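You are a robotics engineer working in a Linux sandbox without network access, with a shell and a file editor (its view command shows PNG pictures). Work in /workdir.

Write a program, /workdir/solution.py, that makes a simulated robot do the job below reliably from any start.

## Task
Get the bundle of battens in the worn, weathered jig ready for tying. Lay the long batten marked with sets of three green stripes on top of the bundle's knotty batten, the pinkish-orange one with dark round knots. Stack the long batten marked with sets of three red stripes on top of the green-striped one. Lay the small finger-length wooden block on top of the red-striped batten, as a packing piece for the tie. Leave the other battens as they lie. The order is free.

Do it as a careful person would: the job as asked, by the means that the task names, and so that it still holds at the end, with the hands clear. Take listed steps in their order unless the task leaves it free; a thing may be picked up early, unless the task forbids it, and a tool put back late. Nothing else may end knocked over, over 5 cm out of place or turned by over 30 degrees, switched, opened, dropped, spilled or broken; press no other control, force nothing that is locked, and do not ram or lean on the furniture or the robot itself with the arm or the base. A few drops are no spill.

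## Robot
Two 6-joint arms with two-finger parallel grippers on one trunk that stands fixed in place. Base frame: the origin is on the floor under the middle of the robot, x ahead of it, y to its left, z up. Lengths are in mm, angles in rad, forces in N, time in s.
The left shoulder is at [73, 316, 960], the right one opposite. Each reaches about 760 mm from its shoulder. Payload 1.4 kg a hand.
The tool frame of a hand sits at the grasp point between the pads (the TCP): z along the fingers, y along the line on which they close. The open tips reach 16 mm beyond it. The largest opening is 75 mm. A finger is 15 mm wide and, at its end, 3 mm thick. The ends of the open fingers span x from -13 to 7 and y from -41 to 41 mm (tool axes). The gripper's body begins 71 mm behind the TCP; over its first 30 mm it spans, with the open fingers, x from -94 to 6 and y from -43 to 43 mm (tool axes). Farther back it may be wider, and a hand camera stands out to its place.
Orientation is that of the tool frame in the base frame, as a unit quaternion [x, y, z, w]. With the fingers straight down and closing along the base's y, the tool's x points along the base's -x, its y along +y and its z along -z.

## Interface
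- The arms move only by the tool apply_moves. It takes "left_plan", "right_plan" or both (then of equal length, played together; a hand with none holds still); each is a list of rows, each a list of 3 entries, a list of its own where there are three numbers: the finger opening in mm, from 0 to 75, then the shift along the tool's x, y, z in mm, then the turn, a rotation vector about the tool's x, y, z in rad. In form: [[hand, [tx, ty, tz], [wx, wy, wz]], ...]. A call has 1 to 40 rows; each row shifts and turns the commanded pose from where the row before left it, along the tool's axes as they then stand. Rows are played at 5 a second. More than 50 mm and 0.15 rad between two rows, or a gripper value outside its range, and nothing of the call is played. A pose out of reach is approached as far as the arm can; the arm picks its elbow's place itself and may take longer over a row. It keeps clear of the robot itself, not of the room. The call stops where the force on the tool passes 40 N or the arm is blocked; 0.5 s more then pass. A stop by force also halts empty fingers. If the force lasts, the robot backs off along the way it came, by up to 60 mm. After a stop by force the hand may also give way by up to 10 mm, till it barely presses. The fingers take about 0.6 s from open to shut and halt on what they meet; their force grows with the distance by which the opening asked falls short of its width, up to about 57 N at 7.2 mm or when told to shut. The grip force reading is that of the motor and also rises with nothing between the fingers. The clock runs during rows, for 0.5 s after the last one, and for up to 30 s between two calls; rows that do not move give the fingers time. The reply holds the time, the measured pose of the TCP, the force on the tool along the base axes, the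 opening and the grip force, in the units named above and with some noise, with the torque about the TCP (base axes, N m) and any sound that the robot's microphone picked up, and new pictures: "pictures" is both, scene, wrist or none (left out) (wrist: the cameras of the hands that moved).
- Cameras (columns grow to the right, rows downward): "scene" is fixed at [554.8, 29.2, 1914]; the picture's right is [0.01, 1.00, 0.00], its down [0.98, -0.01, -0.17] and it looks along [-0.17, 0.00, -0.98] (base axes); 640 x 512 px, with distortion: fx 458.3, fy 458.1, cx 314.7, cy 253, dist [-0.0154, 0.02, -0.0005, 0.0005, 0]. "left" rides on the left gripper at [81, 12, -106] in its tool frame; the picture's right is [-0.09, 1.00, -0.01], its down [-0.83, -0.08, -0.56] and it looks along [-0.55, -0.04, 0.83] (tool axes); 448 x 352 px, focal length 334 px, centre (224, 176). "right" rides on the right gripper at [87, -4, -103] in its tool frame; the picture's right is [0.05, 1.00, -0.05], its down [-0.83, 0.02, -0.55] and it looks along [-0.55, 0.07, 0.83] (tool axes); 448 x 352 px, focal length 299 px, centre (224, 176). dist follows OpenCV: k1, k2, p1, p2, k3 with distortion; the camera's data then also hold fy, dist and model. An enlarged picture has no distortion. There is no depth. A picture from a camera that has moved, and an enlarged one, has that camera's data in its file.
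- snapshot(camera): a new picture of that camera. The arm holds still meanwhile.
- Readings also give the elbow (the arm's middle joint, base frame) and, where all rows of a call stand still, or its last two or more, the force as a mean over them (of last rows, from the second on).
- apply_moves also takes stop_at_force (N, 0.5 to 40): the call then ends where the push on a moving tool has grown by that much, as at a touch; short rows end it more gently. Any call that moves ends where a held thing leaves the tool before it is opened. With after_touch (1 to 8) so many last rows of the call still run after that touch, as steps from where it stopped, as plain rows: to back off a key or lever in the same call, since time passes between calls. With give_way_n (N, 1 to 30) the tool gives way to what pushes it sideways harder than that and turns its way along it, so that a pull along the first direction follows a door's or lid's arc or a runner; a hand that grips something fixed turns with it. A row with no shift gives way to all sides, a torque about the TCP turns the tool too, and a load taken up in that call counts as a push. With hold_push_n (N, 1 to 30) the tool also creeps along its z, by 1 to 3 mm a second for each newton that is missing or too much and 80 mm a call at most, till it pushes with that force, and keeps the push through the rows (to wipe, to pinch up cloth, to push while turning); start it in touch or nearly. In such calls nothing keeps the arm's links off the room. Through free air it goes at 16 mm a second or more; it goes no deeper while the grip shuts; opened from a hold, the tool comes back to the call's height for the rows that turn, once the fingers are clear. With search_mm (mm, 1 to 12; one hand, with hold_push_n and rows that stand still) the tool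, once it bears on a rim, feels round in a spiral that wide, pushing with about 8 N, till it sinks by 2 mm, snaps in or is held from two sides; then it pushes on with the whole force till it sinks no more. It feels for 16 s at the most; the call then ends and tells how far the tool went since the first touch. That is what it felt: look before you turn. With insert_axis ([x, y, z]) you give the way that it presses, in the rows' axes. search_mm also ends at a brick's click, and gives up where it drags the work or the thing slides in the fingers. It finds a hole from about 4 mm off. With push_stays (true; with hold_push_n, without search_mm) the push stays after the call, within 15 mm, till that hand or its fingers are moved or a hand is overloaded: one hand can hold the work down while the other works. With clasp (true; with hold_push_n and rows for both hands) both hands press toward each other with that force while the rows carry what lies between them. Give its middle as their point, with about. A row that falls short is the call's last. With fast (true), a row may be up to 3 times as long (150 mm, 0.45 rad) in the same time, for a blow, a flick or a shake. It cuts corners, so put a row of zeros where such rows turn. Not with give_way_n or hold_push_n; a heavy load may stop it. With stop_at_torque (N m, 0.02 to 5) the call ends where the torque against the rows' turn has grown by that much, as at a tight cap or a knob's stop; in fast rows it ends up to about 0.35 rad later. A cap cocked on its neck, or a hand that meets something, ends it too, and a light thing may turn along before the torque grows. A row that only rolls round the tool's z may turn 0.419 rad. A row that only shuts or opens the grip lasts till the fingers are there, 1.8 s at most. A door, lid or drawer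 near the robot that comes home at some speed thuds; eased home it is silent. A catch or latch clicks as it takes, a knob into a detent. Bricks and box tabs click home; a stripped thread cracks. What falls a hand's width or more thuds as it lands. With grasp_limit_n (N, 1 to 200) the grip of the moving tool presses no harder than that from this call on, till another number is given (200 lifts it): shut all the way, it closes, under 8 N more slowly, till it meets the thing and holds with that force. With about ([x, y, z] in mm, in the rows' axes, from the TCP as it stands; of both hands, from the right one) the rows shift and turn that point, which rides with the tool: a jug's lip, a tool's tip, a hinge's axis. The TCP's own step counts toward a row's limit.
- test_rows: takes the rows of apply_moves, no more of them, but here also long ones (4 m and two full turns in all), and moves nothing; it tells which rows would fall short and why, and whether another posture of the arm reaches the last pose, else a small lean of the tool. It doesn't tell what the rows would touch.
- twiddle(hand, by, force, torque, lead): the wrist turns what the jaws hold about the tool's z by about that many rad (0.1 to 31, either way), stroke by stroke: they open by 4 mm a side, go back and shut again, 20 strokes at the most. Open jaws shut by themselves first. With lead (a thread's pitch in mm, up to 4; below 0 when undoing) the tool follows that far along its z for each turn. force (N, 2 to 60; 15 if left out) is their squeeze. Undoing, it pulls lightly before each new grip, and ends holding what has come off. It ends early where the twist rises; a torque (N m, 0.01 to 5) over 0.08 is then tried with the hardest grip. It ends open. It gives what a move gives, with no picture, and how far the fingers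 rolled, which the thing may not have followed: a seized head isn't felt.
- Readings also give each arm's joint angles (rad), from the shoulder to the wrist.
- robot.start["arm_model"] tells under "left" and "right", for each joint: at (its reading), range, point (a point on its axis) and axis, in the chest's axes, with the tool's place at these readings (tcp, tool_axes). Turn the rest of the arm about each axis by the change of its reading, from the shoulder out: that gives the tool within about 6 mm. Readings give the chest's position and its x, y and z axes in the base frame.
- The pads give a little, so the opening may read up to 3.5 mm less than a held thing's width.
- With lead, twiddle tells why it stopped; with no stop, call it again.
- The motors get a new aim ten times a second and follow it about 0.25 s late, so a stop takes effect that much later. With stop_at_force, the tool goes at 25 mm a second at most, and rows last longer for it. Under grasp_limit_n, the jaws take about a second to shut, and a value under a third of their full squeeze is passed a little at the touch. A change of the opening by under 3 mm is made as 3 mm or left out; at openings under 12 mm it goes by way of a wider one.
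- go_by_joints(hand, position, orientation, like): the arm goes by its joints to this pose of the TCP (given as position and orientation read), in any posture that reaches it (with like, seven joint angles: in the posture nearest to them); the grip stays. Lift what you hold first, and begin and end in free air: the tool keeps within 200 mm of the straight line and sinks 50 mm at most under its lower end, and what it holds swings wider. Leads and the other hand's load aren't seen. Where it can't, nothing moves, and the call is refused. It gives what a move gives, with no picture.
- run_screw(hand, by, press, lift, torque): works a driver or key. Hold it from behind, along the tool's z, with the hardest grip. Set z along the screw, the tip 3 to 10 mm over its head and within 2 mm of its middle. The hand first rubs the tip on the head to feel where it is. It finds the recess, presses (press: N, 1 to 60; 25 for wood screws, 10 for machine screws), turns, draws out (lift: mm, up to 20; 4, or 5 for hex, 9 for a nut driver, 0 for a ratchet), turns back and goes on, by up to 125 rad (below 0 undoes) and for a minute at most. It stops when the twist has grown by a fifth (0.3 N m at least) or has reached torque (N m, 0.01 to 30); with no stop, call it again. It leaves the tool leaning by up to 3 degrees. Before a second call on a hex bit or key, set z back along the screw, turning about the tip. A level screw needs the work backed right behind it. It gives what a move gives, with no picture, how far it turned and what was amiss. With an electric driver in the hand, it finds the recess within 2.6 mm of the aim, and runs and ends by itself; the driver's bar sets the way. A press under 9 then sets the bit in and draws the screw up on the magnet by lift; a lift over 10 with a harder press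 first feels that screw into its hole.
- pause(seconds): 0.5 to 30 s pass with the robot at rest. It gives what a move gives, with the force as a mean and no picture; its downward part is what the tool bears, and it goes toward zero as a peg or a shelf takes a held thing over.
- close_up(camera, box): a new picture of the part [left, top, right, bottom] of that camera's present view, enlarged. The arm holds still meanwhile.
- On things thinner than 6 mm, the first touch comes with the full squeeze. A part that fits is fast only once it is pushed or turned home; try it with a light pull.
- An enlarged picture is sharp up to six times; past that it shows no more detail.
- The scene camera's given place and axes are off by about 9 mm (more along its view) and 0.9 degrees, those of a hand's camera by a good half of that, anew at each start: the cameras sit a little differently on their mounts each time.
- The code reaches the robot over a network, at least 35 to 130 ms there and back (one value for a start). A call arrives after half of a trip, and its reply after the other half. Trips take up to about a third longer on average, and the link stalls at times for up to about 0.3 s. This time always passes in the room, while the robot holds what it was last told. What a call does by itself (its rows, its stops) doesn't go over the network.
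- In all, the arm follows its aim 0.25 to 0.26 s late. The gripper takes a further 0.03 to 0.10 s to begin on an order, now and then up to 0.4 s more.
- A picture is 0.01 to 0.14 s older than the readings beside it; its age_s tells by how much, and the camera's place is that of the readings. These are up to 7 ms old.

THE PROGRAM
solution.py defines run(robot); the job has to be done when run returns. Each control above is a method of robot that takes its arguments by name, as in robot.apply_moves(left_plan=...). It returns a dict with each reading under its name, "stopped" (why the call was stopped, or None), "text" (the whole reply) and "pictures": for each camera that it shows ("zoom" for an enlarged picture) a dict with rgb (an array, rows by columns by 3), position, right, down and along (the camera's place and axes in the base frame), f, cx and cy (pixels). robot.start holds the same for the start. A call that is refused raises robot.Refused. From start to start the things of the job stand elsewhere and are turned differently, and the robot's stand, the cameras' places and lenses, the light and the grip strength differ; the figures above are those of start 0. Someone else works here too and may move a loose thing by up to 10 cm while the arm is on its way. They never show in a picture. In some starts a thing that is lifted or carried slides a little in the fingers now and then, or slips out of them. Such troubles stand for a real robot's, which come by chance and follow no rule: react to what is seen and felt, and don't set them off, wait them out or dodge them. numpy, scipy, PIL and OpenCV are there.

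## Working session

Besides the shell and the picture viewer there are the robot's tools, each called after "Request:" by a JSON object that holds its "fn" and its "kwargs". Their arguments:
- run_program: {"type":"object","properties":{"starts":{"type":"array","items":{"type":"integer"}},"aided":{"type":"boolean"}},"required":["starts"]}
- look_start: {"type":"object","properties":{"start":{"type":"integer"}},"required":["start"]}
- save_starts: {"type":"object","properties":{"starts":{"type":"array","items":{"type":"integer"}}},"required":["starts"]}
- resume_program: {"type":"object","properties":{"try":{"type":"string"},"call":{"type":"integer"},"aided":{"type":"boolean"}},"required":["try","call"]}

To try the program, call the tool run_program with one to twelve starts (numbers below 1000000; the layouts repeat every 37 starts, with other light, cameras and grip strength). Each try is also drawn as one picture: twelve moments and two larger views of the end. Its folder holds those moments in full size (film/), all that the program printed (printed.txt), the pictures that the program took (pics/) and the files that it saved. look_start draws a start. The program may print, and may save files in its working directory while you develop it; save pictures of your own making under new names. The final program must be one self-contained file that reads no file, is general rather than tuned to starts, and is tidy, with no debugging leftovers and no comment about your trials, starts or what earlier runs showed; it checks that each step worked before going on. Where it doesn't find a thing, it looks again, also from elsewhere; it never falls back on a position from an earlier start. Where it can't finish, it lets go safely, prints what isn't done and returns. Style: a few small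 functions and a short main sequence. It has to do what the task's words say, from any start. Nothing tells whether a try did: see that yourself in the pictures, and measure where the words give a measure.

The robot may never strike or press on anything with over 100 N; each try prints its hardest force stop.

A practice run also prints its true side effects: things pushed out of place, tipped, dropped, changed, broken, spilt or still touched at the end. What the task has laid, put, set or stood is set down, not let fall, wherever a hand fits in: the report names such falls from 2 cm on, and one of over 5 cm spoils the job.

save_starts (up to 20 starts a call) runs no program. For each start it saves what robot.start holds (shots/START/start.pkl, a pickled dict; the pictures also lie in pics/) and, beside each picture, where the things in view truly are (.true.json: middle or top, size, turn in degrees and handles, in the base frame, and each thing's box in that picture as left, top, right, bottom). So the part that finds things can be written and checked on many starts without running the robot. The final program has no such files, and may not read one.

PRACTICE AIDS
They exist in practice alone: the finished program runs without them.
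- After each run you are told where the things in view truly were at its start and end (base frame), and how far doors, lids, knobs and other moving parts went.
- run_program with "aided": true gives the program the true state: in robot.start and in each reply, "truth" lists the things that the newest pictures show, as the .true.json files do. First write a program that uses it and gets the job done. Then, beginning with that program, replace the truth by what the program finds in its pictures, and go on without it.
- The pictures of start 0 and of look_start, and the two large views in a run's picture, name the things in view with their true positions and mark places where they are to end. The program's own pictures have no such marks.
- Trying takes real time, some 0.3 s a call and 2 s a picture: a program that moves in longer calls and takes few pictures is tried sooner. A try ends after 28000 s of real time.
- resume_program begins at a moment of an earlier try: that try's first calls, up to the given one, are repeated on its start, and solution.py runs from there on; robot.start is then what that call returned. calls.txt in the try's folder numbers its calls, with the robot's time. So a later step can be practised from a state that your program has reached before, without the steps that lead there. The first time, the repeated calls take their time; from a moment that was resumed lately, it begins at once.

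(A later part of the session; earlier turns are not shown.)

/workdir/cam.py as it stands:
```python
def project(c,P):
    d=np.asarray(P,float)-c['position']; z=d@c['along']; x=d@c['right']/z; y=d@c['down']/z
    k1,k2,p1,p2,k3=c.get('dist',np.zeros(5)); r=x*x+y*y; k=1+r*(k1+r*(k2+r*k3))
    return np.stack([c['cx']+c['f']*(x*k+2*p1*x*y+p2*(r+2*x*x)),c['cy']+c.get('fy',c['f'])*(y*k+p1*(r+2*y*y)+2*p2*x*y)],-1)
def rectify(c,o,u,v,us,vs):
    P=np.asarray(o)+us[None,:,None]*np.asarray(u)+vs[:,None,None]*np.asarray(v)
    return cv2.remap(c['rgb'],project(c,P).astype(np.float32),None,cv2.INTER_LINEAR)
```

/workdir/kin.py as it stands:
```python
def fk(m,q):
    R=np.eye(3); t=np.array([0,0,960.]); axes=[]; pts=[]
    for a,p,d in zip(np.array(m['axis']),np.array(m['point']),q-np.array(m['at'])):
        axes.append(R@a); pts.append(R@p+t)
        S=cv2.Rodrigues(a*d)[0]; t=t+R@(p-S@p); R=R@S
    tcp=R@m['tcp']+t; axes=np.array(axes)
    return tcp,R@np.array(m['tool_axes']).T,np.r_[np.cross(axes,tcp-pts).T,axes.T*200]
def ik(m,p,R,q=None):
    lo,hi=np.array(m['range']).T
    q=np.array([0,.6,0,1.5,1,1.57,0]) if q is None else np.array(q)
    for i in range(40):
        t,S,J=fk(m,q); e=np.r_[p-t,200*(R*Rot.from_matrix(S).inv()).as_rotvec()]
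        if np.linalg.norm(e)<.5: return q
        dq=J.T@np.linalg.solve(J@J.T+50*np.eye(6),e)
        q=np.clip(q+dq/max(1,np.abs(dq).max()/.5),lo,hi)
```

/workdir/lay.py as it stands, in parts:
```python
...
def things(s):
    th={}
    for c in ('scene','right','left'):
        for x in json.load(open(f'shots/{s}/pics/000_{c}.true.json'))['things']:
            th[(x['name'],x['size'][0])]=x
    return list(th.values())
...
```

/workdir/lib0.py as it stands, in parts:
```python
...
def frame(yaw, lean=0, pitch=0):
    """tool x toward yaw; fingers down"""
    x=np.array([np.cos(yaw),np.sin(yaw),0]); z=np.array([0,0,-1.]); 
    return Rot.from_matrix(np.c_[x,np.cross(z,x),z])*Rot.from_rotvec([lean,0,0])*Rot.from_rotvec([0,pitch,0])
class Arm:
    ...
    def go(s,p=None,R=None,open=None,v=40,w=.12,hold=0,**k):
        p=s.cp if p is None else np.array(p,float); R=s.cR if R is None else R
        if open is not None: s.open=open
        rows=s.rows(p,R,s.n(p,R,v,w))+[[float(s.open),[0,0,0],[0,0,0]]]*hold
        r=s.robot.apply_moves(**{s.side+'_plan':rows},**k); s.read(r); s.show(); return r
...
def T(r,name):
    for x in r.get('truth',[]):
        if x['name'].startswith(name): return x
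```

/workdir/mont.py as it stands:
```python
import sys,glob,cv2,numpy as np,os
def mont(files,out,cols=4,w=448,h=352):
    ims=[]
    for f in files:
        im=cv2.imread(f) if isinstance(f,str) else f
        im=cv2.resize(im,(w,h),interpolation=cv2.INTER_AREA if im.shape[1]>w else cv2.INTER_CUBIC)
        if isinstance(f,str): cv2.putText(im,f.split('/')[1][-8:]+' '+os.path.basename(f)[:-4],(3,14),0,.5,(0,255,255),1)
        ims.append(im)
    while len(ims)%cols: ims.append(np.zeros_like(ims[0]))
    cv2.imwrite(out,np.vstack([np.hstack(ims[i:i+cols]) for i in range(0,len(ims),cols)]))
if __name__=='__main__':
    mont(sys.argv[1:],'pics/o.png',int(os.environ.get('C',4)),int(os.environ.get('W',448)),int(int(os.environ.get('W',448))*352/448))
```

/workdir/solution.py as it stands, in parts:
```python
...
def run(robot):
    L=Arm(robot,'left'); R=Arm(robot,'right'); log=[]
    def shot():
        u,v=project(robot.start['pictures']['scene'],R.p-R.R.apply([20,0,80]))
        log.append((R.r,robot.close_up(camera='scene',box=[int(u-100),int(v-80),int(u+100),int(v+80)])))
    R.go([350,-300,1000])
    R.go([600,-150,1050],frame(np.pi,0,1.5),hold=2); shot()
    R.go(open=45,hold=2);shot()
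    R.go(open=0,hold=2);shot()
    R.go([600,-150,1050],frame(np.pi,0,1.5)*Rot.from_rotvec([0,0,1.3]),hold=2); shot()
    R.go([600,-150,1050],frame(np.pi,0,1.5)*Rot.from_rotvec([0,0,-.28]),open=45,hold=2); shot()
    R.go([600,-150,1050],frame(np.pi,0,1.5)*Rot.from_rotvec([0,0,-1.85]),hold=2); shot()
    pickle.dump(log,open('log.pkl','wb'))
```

Request:
{"fn": "run_program", "kwargs": {"starts": [21], "aided": true}}

```text
start 21: the program ran to its end; ended at 17 s after 13 calls; force stops 0; side effects: none; picture: runs/005_start21/film.png
truly, at the start (base frame, mm): green-marked batten middle [525.0, 460.0, 881.0], turned -87.0 degrees; knotty batten middle [457.0, 444.0, 859.0], turned -88.0 degrees; red-marked batten middle [632.0, 495.0, 837.0], turned -84.0 degrees; short batten end middle [542.0, -304.0, 777.0], turned 55.0 degrees; wooden batten middle [457.0, 448.0, 837.0], turned -88.0 degrees; wooden batten middle [490.0, 449.0, 859.0], turned -88.0 degrees; wooden batten middle [490.0, 445.0, 837.0], turned -88.0 degrees; wooden batten middle [522.0, 461.0, 859.0], turned -88.0 degrees; wooden batten middle [523.0, 443.0, 837.0], turned -88.0 degrees
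truly, at the end (base frame, mm): green-marked batten middle [525.0, 460.0, 881.0], turned -87.0 degrees; knotty batten middle [457.0, 444.0, 859.0], turned -88.0 degrees; red-marked batten middle [632.0, 495.0, 837.0], turned -84.0 degrees; short batten end middle [542.0, -304.0, 777.0], turned 55.0 degrees; wooden batten middle [457.0, 448.0, 837.0], turned -88.0 degrees; wooden batten middle [490.0, 449.0, 859.0], turned -88.0 degrees; wooden batten middle [490.0, 445.0, 837.0], turned -88.0 degrees; wooden batten middle [522.0, 461.0, 859.0], turned -88.0 degrees; wooden batten middle [523.0, 443.0, 837.0], turned -88.0 degrees
right t 1.4 cmd [ 350. -300. 1000.] err [ 0.5 -0.3 -3.7] rot [-0.1  0.8 -0. ] F [-0.6, 0.6, -3.2] M [-0.04, -0.03, -0.04] op 75.0 0.0 None
right t 2.2 cmd [ 600. -150. 1050.] err [-238.9 -145.1  -47.1] rot [  0.1 -81.8   0.8] F [-8.7, -1.5, -4.3] M [0.01, -0.09, 0.05] op 75.0 0.2 None
right t 3.8 cmd [ 600. -150. 1050.] err [-238.5 -145.1  -47.6] rot [  0.1 -81.8   0.8] F [-2.3, -0.6, -0.5] M [-0.01, 0.0, 0.03] op 45.0 0.0 None
right t 5.4 cmd [ 600. -150. 1050.] err [-239.3 -144.9  -47.7] rot [ -0.  -81.5   0.9] F [-3.8, -0.6, -2.4] M [-0.01, -0.02, 0.01] op 0.0 39.1 None
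right t 8.8 cmd [ 600. -150. 1050.] err [-236.9 -142.6  -49.6] rot [  0.6 -81.4   1.1] F [3.6, 0.2, 1.8] M [-0.02, 0.03, 0.03] op 0.0 39.1 None
right t 12.8 cmd [ 600. -150. 1050.] err [-238.6 -144.1  -47.1] rot [ -0.2 -81.7   0.5] F [0.8, -0.3, 0.1] M [-0.04, 0.02, 0.0] op 44.6 0.1 None
right t 16.8 cmd [ 600. -150. 1050.] err [-237.9 -143.3  -49.4] rot [  0.1 -81.5   0.7] F [1.5, -0.6, 1.3] M [0.0, 0.02, -0.03] op 44.6 0.0 None
```

```bash
cd /workdir; sed -i 's/frame(np.pi,0,1.5)/frame(np.pi,0,-1.55)/g; s/600,-150,1050/620,-200,1050/g' solution.py
```

```text
(no output)
```

Request:
{"fn": "run_program", "kwargs": {"starts": [21], "aided": true}}

```text
start 21: the program ran to its end; ended at 20 s after 13 calls; force stops 0; side effects: none; picture: runs/006_start21/film.png
truly, at the start (base frame, mm): green-marked batten middle [525.0, 460.0, 881.0], turned -87.0 degrees; knotty batten middle [457.0, 444.0, 859.0], turned -88.0 degrees; red-marked batten middle [632.0, 495.0, 837.0], turned -84.0 degrees; short batten end middle [542.0, -304.0, 777.0], turned 55.0 degrees; wooden batten middle [457.0, 448.0, 837.0], turned -88.0 degrees; wooden batten middle [490.0, 449.0, 859.0], turned -88.0 degrees; wooden batten middle [490.0, 445.0, 837.0], turned -88.0 degrees; wooden batten middle [522.0, 461.0, 859.0], turned -88.0 degrees; wooden batten middle [523.0, 443.0, 837.0], turned -88.0 degrees
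truly, at the end (base frame, mm): green-marked batten middle [525.0, 460.0, 881.0], turned -87.0 degrees; knotty batten middle [457.0, 444.0, 859.0], turned -88.0 degrees; red-marked batten middle [632.0, 495.0, 837.0], turned -84.0 degrees; short batten end middle [542.0, -304.0, 777.0], turned 55.0 degrees; wooden batten middle [457.0, 448.0, 837.0], turned -88.0 degrees; wooden batten middle [490.0, 449.0, 859.0], turned -88.0 degrees; wooden batten middle [490.0, 445.0, 837.0], turned -88.0 degrees; wooden batten middle [522.0, 461.0, 859.0], turned -88.0 degrees
right t 1.4 cmd [ 350. -300. 1000.] err [ 0.5 -0.3 -3.7] rot [-0.1  0.8 -0. ] F [-0.6, 0.6, -3.2] M [-0.04, -0.03, -0.04] op 75.0 0.0 None
right t 5.0 cmd [ 620. -200. 1050.] err [-0.8 -1.6  1.6] rot [ 0.3  0.3 -0.2] F [-1.7, -2.1, 1.2] M [0.0, 0.06, 0.01] op 75.0 0.1 None
right t 6.6 cmd [ 620. -200. 1050.] err [-0.8 -1.8  1.6] rot [ 0.1  0.3 -0.2] F [-1.6, -0.2, 1.0] M [0.04, 0.09, 0.03] op 45.0 0.0 None
right t 8.2 cmd [ 620. -200. 1050.] err [-0.8 -1.8  1.6] rot [ 0.2  0.3 -0.2] F [-2.1, -0.8, 0.8] M [-0.03, 0.05, 0.0] op 0.0 39.5 None
right t 11.6 cmd [ 620. -200. 1050.] err [0.3 0.2 5.4] rot [-0.3 -0.7  0.1] F [-0.2, 0.5, 2.0] M [-0.06, 0.06, -0.02] op 0.0 39.1 None
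right t 15.6 cmd [ 620. -200. 1050.] err [-0.8 -2.3  1. ] rot [0.2 0.1 0.1] F [-3.2, -1.6, -0.7] M [0.01, -0.02, 0.05] op 44.6 0.1 None
right t 19.6 cmd [ 620. -200. 1050.] err [ 0.6 -0.3  7. ] rot [ 0.3 -0.3 -0.1] F [-0.2, -0.7, 2.7] M [0.01, 0.06, -0.02] op 44.6 0.0 None
```

```bash
cd /workdir; cat lib0.py cam.py - > t.py <<'E'
from mont import mont
log=pickle.load(open('runs/006_start21/log.pkl','rb')); ims=[]
for i,(r,z) in enumerate(log):
    R=Rot.from_quat(r['right_orientation']).as_matrix(); p=np.array(r['right_position'])
    us=np.arange(-270,50,.5); vs=np.arange(-128,128,.5)
    im=rectify(z['pictures']['zoom'],p+(R[:,0]*-25 if i in(0,1,2,4) else 0),R[:,2],R[:,1 if i in(0,1,2,4) else 0],us,vs)[...,::-1].copy()
    im=np.uint8(255*(im/255.)**.6)
    for u in range(-260,50,20):
        for v in range(-120,128,20): cv2.circle(im,((u+270)*2,(v+128)*2),1,(0,0,255) if u%100==0 or v==0 else (0,255,0),-1)
    ims.append(im)
mont(ims,'pics/o.png',3,640,512)
E
python t.py
```

```text
(no output)
```

View /workdir/pics/o.png

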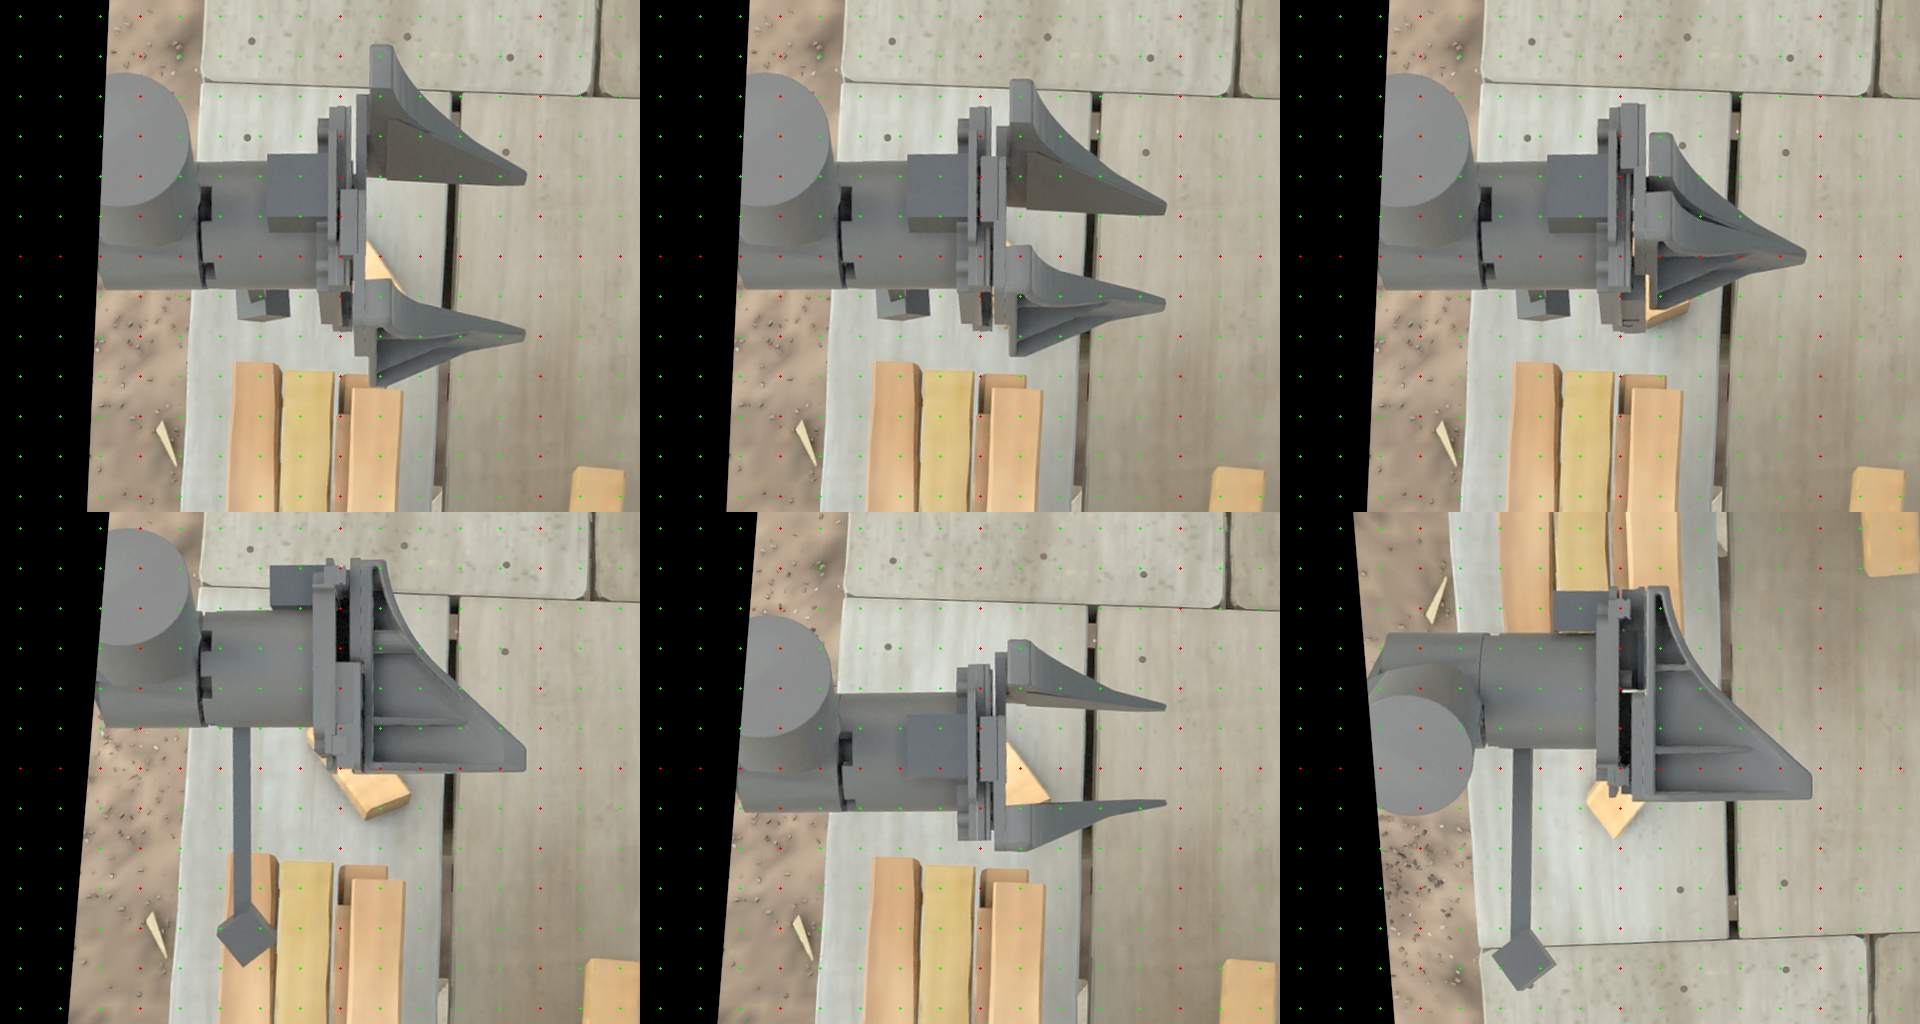

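```bash
cd /workdir; cat lib0.py kin.py cam.py - > solution.py <<'E'
def run(robot):
    rng=np.random.default_rng(1); log=[]
    Arm.show=lambda s:None
    g=T(robot.start,'green'); c=np.array(g['centre']); a=np.radians(g['yaw']); u=np.array([np.cos(a),np.sin(a),0])
    arms=[Arm(robot,'left'),Arm(robot,'right')]
    arms[1].go([arms[1].cp[0],arms[1].cp[1],1000]); arms[1].go([170,-520,1010]); arms[0].go([170,520,1010])
    log.append(('scene',robot.snapshot(camera='scene')))
    for A,mark in zip(arms,(c,c+520*u)):
        m=robot.start['arm_model'][A.side]; n=0; sg=1 if A.side=='left' else -1
        A.go([350,sg*350,1010])
        for it in range(3000):
            yaw=rng.uniform(1.2,5.08); p=mark+[rng.uniform(-100,60),rng.uniform(-100,100)+sg*30,rng.uniform(60,150)]
            R=Rot.from_rotvec([rng.uniform(-.3,.3),rng.uniform(-.6,0),0])*frame(yaw)
            if n<4: R=Rot.from_rotvec([0,-.3,0])*frame(sg*np.pi/2); p=mark+[[0,0,120],[0,0,60],[50,0,60],[-50,sg*30,60]][n]
            w=(A.cR.inv()*R).as_rotvec()
            if np.linalg.norm(w)>1.8: continue
            q=R.inv().apply(mark+[30,0,0]-p)-[82,0,-103]; q/=np.linalg.norm(q)
            if n>=4 and (q@[-.42,0,.91]<.95): continue
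            qs=[ik(m,A.cp+(p-A.cp)*t,A.cR*Rot.from_rotvec(w*t)) for t in np.linspace(0.1,1,8)]
            if any(x is None or x[3]<.3 or abs(x[6])>2 for x in qs):
                n+=n<4; continue
            r=A.go(p,R,hold=2,pictures='wrist'); log.append((A.side,r)); n+=1
            if np.linalg.norm(A.p-A.cp)>15: print('off',r['text']); A.cp=A.p; A.cR=A.R
            if n>=22: break
    pickle.dump((robot.start,log),open('log.pkl','wb'))
E
```

```text
(no output)
```

Request:
{"fn": "run_program", "kwargs": {"starts": [5,14,23], "aided": true}}

```text
start 5: the program ran to its end; ended at 117 s after 50 calls; force stops 0; side effects: none; picture: runs/007_start5/film.png
truly, at the start (base frame, mm): green-marked batten middle [496.0, 392.0, 894.0], turned -90.0 degrees; knotty batten middle [428.0, 379.0, 872.0], turned -91.0 degrees; red-marked batten middle [556.0, 383.0, 850.0], turned -90.0 degrees; short batten end middle [495.0, -254.0, 790.0], turned 24.0 degrees; wooden batten middle [428.0, 383.0, 850.0], turned -91.0 degrees; wooden batten middle [461.0, 382.0, 872.0], turned -91.0 degrees; wooden batten middle [461.0, 379.0, 850.0], turned -91.0 degrees; wooden batten middle [493.0, 393.0, 872.0], turned -91.0 degrees; wooden batten middle [493.0, 375.0, 850.0], turned -91.0 degrees
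truly, at the end (base frame, mm): green-marked batten middle [496.0, 392.0, 894.0], turned -90.0 degrees; knotty batten middle [428.0, 379.0, 872.0], turned -91.0 degrees; red-marked batten middle [556.0, 383.0, 850.0], turned -90.0 degrees; short batten end middle [495.0, -254.0, 790.0], turned 24.0 degrees; wooden batten middle [461.0, 382.0, 872.0], turned -91.0 degrees; wooden batten middle [493.0, 393.0, 872.0], turned -91.0 degrees; wooden batten middle [461.0, 379.0, 850.0], turned -91.0 degrees; wooden batten middle [493.0, 375.0, 850.0], turned -91.0 degrees; wooden batten middle [428.0, 383.0, 850.0], turned -91.0 degrees; wooden batten middle [764.0, 337.0, 790.0], turned -93.0 degrees; wooden batten middle [782.0, 429.0, 812.0], turned -93.0 degrees; wooden batten middle [827.0, 361.0, 790.0], turned -93.0 degrees; wooden batten middle [856.0, 377.0, 812.0], turned -94.0 degrees; wooden batten middle [889.0, 427.0, 834.0], turned -92.0 degrees

start 14: the program ran to its end; ended at 113 s after 48 calls; force stops 0; side effects: none; picture: runs/007_start14/film.png
truly, at the start (base frame, mm): green-marked batten middle [505.0, 460.0, 878.0], turned -89.0 degrees; knotty batten middle [436.0, 446.0, 856.0], turned -90.0 degrees; red-marked batten middle [585.0, 493.0, 834.0], turned -87.0 degrees; short batten end middle [486.0, -172.0, 774.0], turned 53.0 degrees; wooden batten middle [436.0, 450.0, 834.0], turned -90.0 degrees; wooden batten middle [469.0, 450.0, 856.0], turned -90.0 degrees; wooden batten middle [469.0, 447.0, 834.0], turned -90.0 degrees; wooden batten middle [502.0, 461.0, 856.0], turned -90.0 degrees; wooden batten middle [502.0, 443.0, 834.0], turned -90.0 degrees
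truly, at the end (base frame, mm): green-marked batten middle [505.0, 460.0, 878.0], turned -89.0 degrees; knotty batten middle [436.0, 446.0, 856.0], turned -90.0 degrees; red-marked batten middle [585.0, 493.0, 834.0], turned -87.0 degrees; short batten end middle [486.0, -172.0, 774.0], turned 53.0 degrees; wooden batten middle [469.0, 450.0, 856.0], turned -90.0 degrees; wooden batten middle [502.0, 461.0, 856.0], turned -90.0 degrees; wooden batten middle [469.0, 447.0, 834.0], turned -90.0 degrees; wooden batten middle [502.0, 443.0, 834.0], turned -90.0 degrees; wooden batten middle [436.0, 450.0, 834.0], turned -90.0 degrees; wooden batten middle [790.0, 499.0, 796.0], turned -92.0 degrees; wooden batten middle [773.0, 407.0, 774.0], turned -93.0 degrees; wooden batten middle [835.0, 432.0, 774.0], turned -93.0 degrees; wooden batten middle [865.0, 448.0, 796.0], turned -94.0 degrees

start 23: the program ran to its end; ended at 117 s after 50 calls; force stops 0; side effects: none; picture: runs/007_start23/film.png
truly, at the start (base frame, mm): green-marked batten middle [476.0, 453.0, 875.0], turned -90.0 degrees; knotty batten middle [407.0, 439.0, 853.0], turned -90.0 degrees; red-marked batten middle [536.0, 445.0, 831.0], turned -90.0 degrees; short batten end middle [640.0, -441.0, 771.0], turned -167.0 degrees; wooden batten middle [407.0, 443.0, 831.0], turned -90.0 degrees; wooden batten middle [440.0, 443.0, 853.0], turned -90.0 degrees; wooden batten middle [440.0, 440.0, 831.0], turned -90.0 degrees; wooden batten middle [473.0, 454.0, 853.0], turned -90.0 degrees; wooden batten middle [473.0, 436.0, 831.0], turned -90.0 degrees
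truly, at the end (base frame, mm): green-marked batten middle [476.0, 453.0, 875.0], turned -90.0 degrees; knotty batten middle [407.0, 439.0, 853.0], turned -90.0 degrees; red-marked batten middle [536.0, 445.0, 831.0], turned -90.0 degrees; short batten end middle [640.0, -441.0, 771.0], turned -167.0 degrees; wooden batten middle [440.0, 443.0, 853.0], turned -90.0 degrees; wooden batten middle [473.0, 454.0, 853.0], turned -90.0 degrees; wooden batten middle [440.0, 440.0, 831.0], turned -90.0 degrees; wooden batten middle [473.0, 436.0, 831.0], turned -90.0 degrees; wooden batten middle [407.0, 443.0, 831.0], turned -90.0 degrees; wooden batten middle [761.0, 492.0, 793.0], turned -92.0 degrees; wooden batten middle [744.0, 400.0, 771.0], turned -93.0 degrees; wooden batten middle [806.0, 425.0, 771.0], turned -93.0 degrees; wooden batten middle [836.0, 441.0, 793.0], turned -94.0 degrees
```

```bash
cd /workdir; cat lib0.py cam.py - > t.py <<'E'
from lay import things
ims=[]
for s in (0,2,5,7,13,14,18,21,23,24,28,30,34,35):
    d=pickle.load(open(f'shots/{s}/start.pkl','rb')); k=[x for x in things(s) if x['name'][:3]=='kno'][0]
    a=np.radians(k['yaw']); u=np.array([np.cos(a),np.sin(a),0]); v=np.array([-u[1],u[0],0])
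    ims.append(rectify(d['pictures']['scene'],np.array(k['centre'])+[0,0,11],u,-v,np.arange(-700,740,1.5),np.arange(-200,70,1.5))[...,::-1])
from mont import mont
mont(ims,'pics/o.png',2,960,180)
E
python t.py
```

```text
(no output)
```

View /workdir/pics/o.png

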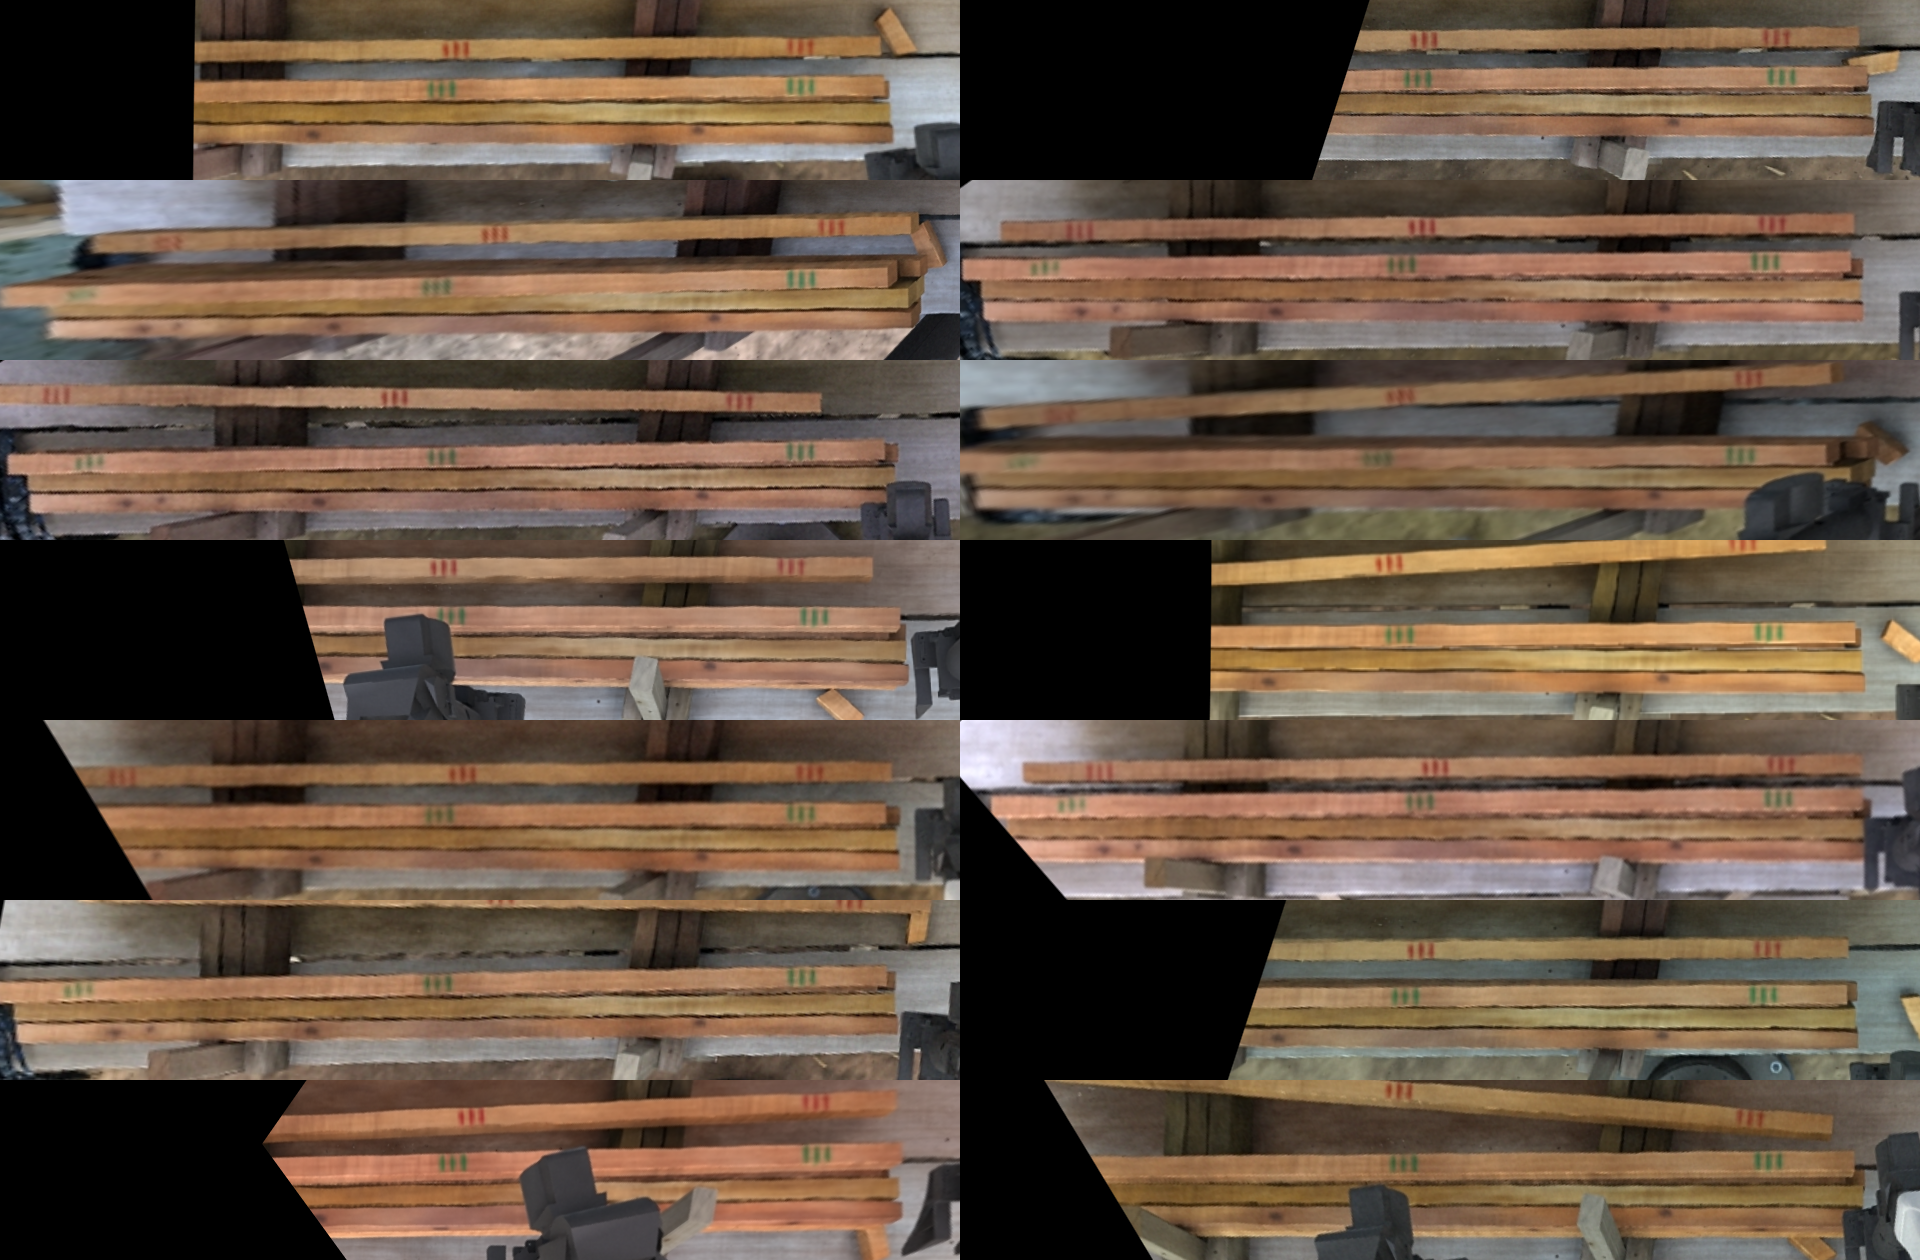

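```bash
cd /workdir; cat > marks.py <<'E'
def paint(rgb,colour):
    r,g,b=np.log(rgb.astype(np.float32)+8).transpose(2,0,1)
    return g-r if colour=='green' else r-g
def find_mark(c,colour,near,u,span=70):
    v=np.cross([0,0,1],u); s=np.arange(-span,span+.1,1.)
    im=rectify(c,near,u,v,s,s); a=paint(im,colour); best=(-1,)
    for pitch in (14,15.5,17,18.5,20):
        x,y=np.meshgrid(np.arange(-30,31)/pitch,np.arange(-10,11)/pitch)
        t=sum(np.exp(-((x-k)/.22)**2) for k in (-1,0,1))*np.exp(-(y/.75)**4)
        sc=cv2.matchTemplate(a,t.astype(np.float32),cv2.TM_CCOEFF_NORMED); _,m,_,(i,j)=cv2.minMaxLoc(sc)
        if m>best[0]: best=(m,i+30,j+10,pitch)
    m,i,j,pitch=best
    P=near+s[i]*u+s[j]*v
    for it in range(2):
        xs=np.arange(-1.5,1.51,.03)*pitch; ys=np.arange(-22,22.1,.5)
        a=paint(rectify(c,P,u,v,xs,ys),colour); a=a-a.mean(1,keepdims=True)
        z=a@np.exp(2j*np.pi*xs/pitch); w=np.clip(z.real/z.real.max()-.25,0,.4)
        P=P+v*(w@ys)/w.sum()+u*np.angle(w@z)/2/np.pi*pitch
    return P,m,pitch
E
cat lib0.py kin.py cam.py marks.py - > t.py <<'E'
from scipy.optimize import least_squares
from mont import mont
ims=[];OBS={}
for s in (5,14,23):
    st,log=pickle.load(open(f'runs/007_start{s}/log.pkl','rb'))
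    for side in ('left','right'):
        obs=[];P0=[]
        for ci,col in enumerate(('green','red')):
            g=T(st,col); a=np.radians(g['yaw']); u=np.array([np.cos(a),np.sin(a),0]); P=np.array(g['centre'])+[0,0,11]+u*(525 if side=='right' else 0); P0.append(P)
            for k,r in enumerate([r for sd,r in log if sd==side]):
                c=r['pictures'][side]; Q,m,pitch=find_mark(c,col,P,u)
                if m>.8: obs.append((ci,r,project(c,Q),k,m,pitch))
                if ci==0 and k in(0,7,12,18) : 
                    im=c['rgb'][...,::-1].copy(); cv2.circle(im,tuple(np.int32(project(c,Q))),3,(255,0,0),-1); cv2.putText(im,f'{s} {side} {m:.2f}',(3,14),0,.5,(0,255,255)); ims.append(im)
        OBS[s,side]=obs,P0
        def res(x,fixP=False):
            out=[]
            for ci,r,px,*_ in obs:
                R=Rot.from_quat(r[side+'_orientation']); p=np.array(r[side+'_position'])
                q=R.inv().apply(P0[ci]+x[6+3*ci:9+3*ci]-p); q=Rot.from_rotvec(x[:3]).apply(q)+x[3:6]
                out.append(project(r['pictures'][side],p+R.apply(q))-px)
            return np.r_[np.ravel(out),x[3:]/20]
        f=least_squares(res,np.zeros(12),loss='soft_l1'); e=f.fun[:-9].reshape(-1,2)
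        print(s,side,len(obs),'rms0 %.1f rms %.1f'%(np.sqrt(np.mean(res(np.zeros(12))**2)),np.sqrt(np.mean(e**2))),'rot',np.degrees(f.x[:3]),'t',f.x[3:6],'dP',f.x[6:9],f.x[9:],'pitch',np.mean([o[5] for o in obs]).round(1))
        print('    ',np.linalg.norm(e,axis=1).round(0).astype(int))
pickle.dump(OBS,open('obs.pkl','wb'))
mont(ims,'pics/o.png',6,320,251)
E
python t.py
```

```text
5 left 40 rms0 11.5 rms 2.2 rot [-0.9  0.1 -3.1] t [-2.2 -5.6  6.1] dP [ 6.4 13.3  7.1] [ 7.9 12.5  9. ] pitch 15.6
     [1 3 2 3 1 1 5 1 3 1 1 5 7 2 3 1 4 0 2 1 3 8 1 3 2 1 2 3 2 1 7 3 3 1 2 1 2 2 2 6]
5 right 24 rms0 6.0 rms 1.0 rot [-0.4  0.6  4.4] t [-0.2  0.1  8.3] dP [-1.1 -3.5  1.7] [-1.5 -4.2  1.6] pitch 15.4
     [1 1 2 1 2 2 2 1 1 2 0 2 1 2 1 1 2 1 1 1 2 1 1 0]
14 left 35 rms0 4.9 rms 0.9 rot [0.3 0.9 1.3] t [-3.5 -2.6  5.2] dP [-0.7  7.1 -2. ] [-1.3  6.3 -2. ] pitch 15.5
     [1 2 1 1 0 1 2 2 2 1 2 0 1 1 2 1 1 0 1 1 2 1 1 1 1 0 1 2 1 1 2 1 1 0 1]
14 right 36 rms0 7.0 rms 1.2 rot [ 0.1 -0.3 -1.9] t [ 1.5 -1.4 -7. ] dP [-5.9  5.3  1.2] [ 1.   8.7 -1.4] pitch 17.0
     [1 1 1 1 1 1 2 4 0 3 3 2 1 1 1 1 1 1 1 2 1 1 2 1 2 0 3 3 2 2 2 1 1 1 2 1]
23 left 38 rms0 11.7 rms 1.5 rot [-0.6  1.7 -0.4] t [-2.   1.3  2.7] dP [-0.5 12.8 -0.5] [-0.2 13.9  1.4] pitch 15.4
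     [2 0 3 1 1 2 1 2 3 4 1 1 3 1 1 2 1 2 2 1 0 3 1 3 4 4 1 3 0 1 1 3 0 2 1 1 2 2]
23 right 34 rms0 5.2 rms 1.7 rot [-1.  -1.1  0.3] t [-0.8 -2.4  4.9] dP [ 4.1  2.2 -0.1] [ 6.   2.6 -1.5] pitch 15.6
     [1 0 3 1 2 1 1 1 3 0 3 1 1 4 2 2 4 2 3 7 1 1 0 3 1 2 0 1 2 3 2 3 0 1]
```

View /workdir/pics/o.png

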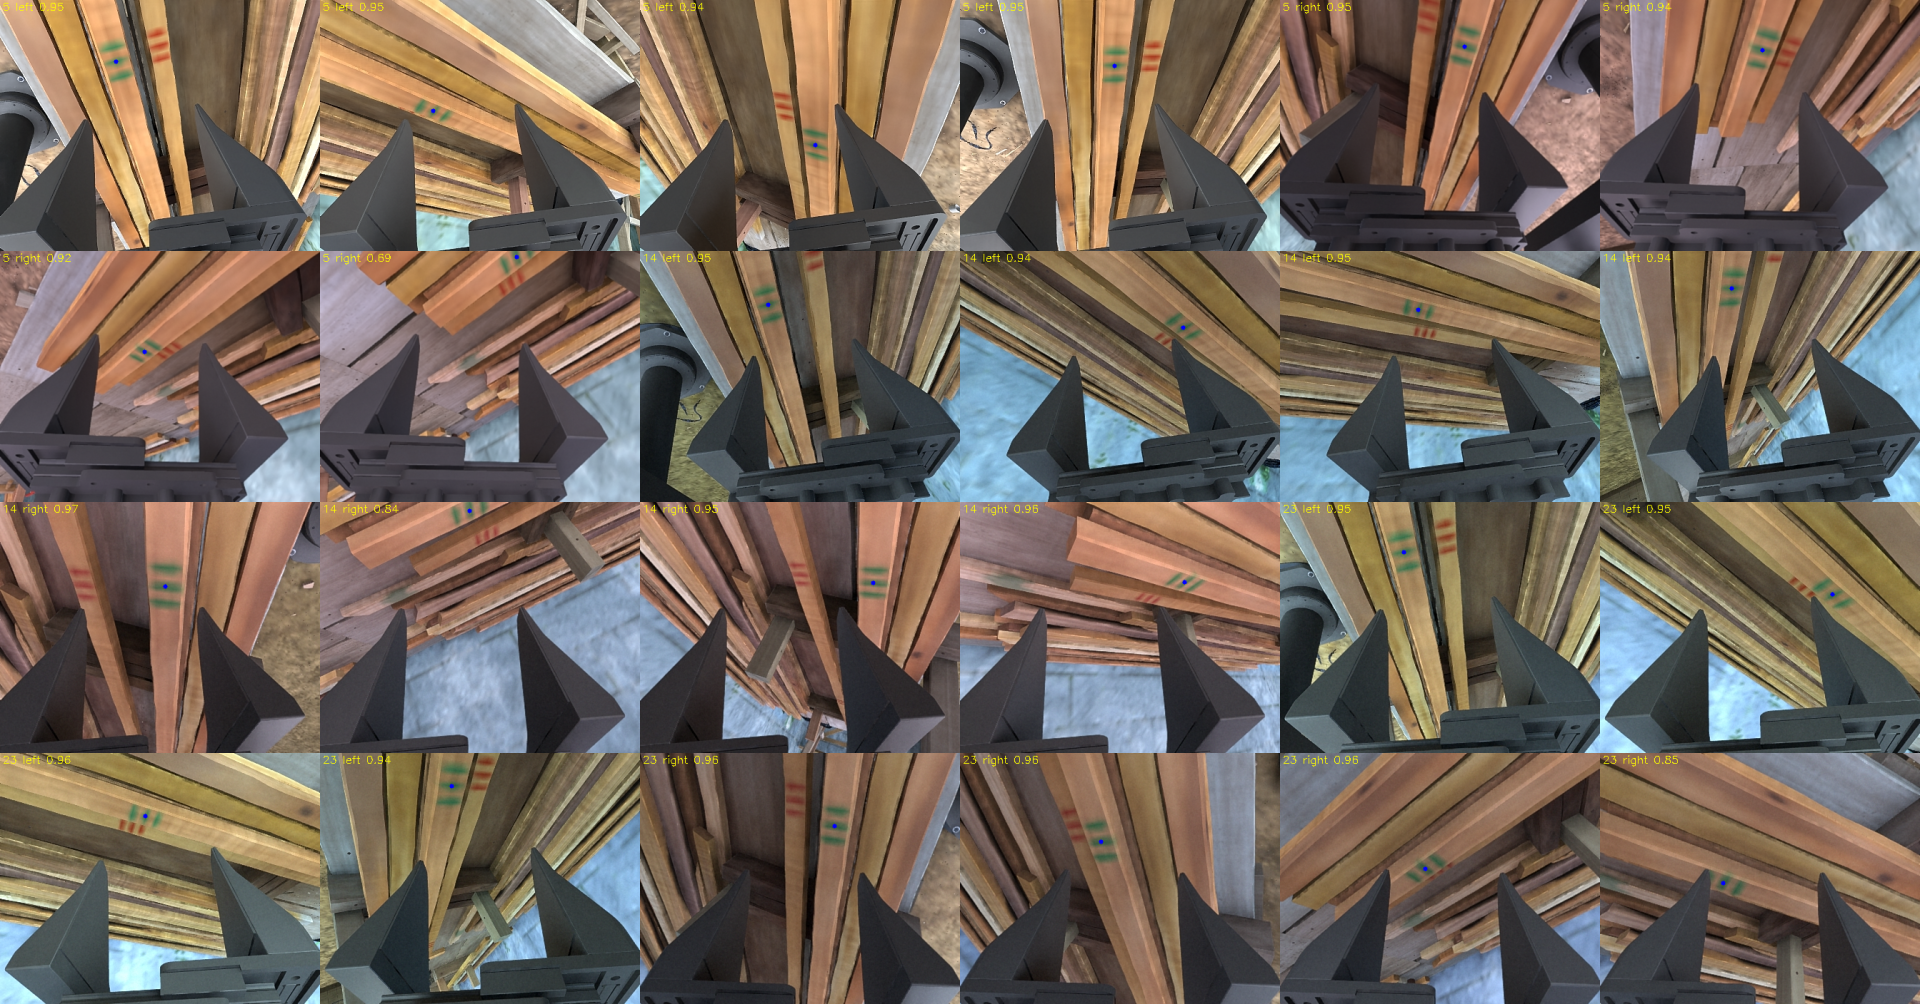

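```bash
cd /workdir; cat lib0.py kin.py cam.py marks.py - > t.py <<'E'
from scipy.optimize import least_squares
from scipy import ndimage as ni
from mont import mont
OBS=pickle.load(open('obs.pkl','rb')); ims=[]; tips=[]
for (s,side),(obs,P0) in OBS.items():
    def res(x):
        out=[]
        for ci,r,px,*_ in obs:
            R=Rot.from_quat(r[side+'_orientation']); p=np.array(r[side+'_position'])
            q=R.inv().apply(P0[ci]+x[6+3*ci:9+3*ci]-p); q=Rot.from_rotvec(x[:3]).apply(q)+x[3:6]
            out.append(project(r['pictures'][side],p+R.apply(q))-px)
        return np.r_[np.ravel(out),x[3:]/20]
    x=least_squares(res,np.zeros(12),loss='soft_l1').x
    for cj,col in enumerate(('green','red')):
        out=[]
        for ci,r,px,k,*_ in obs:
            if ci!=cj: continue
            R=Rot.from_quat(r[side+'_orientation']); p=np.array(r[side+'_position']); c=dict(r['pictures'][side])
            E=R*Rot.from_rotvec(-x[:3])*R.inv()
            for a in('right','down','along'): c[a]=E.apply(c[a])
            c['position']=p+E.apply(c['position']-p-R.apply(x[3:6]))
            a=np.radians(T(r,col)['yaw']); u=np.array([np.cos(a),np.sin(a),0]); v=np.cross([0,0,1],u); P=P0[ci]+x[6+3*ci:9+3*ci]
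            xs=np.arange(-40,40,.25); ys=np.arange(-30,30,.25)
            im=rectify(c,P,u,v,xs,ys); pr=paint(im,col)[np.abs(ys)<9].mean(0)
            cs=[]
            for o in(-16,0,16):
                m=np.abs(xs-o)<8; w=np.clip(pr[m]-(.6*pr[m].min()+.4*pr[m].max()),0,None); cs.append(w@xs[m]/w.sum())
            if not out: ims.append(im[...,::-1])
            out.append(np.diff(cs))
        print(s,side,col,np.median(out,0).round(2).tolist(),np.std(np.mean(out,1)).round(2))
    rs=[o[1] for o in obs]; r=rs[0]; c=r['pictures'][side]
    R=Rot.from_quat(r[side+'_orientation']); p=np.array(r[side+'_position'])
    for sg in(-1,1):
        px=project(c,p+R.apply([6,sg*39,16])); i,j=np.int32(px)
        im=cv2.resize(c['rgb'][j-30:j+30,i-40:i+40,::-1],None,fx=4,fy=4,interpolation=cv2.INTER_CUBIC); cv2.circle(im,(162,122),2,(0,0,255),-1)
        q=project(c,p+R.apply(Rot.from_rotvec(x[:3]).apply([6,sg*39,16])+x[3:6])); cv2.circle(im,tuple(np.int32((q-[i-40,j-30])*4+2)),2,(255,0,0),-1); tips.append(im)
mont(ims+tips,'pics/o.png',6,320,240)
E
python t.py
```

```text
5 left green [14.76, 16.41] 0.24
5 left red [14.92, 16.02] 0.18
5 right green [15.43, 16.02] 0.1
5 right red [15.24, 16.06] 0.06
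14 left green [14.82, 16.45] 0.12
14 left red [14.98, 15.96] 0.06
14 right green [15.68, 16.23] 0.19
14 right red [15.72, 16.48] 0.2
23 left green [14.93, 16.58] 0.37
23 left red [15.03, 16.03] 0.31
23 right green [15.68, 16.29] 0.19
23 right red [15.63, 16.41] 0.1
```

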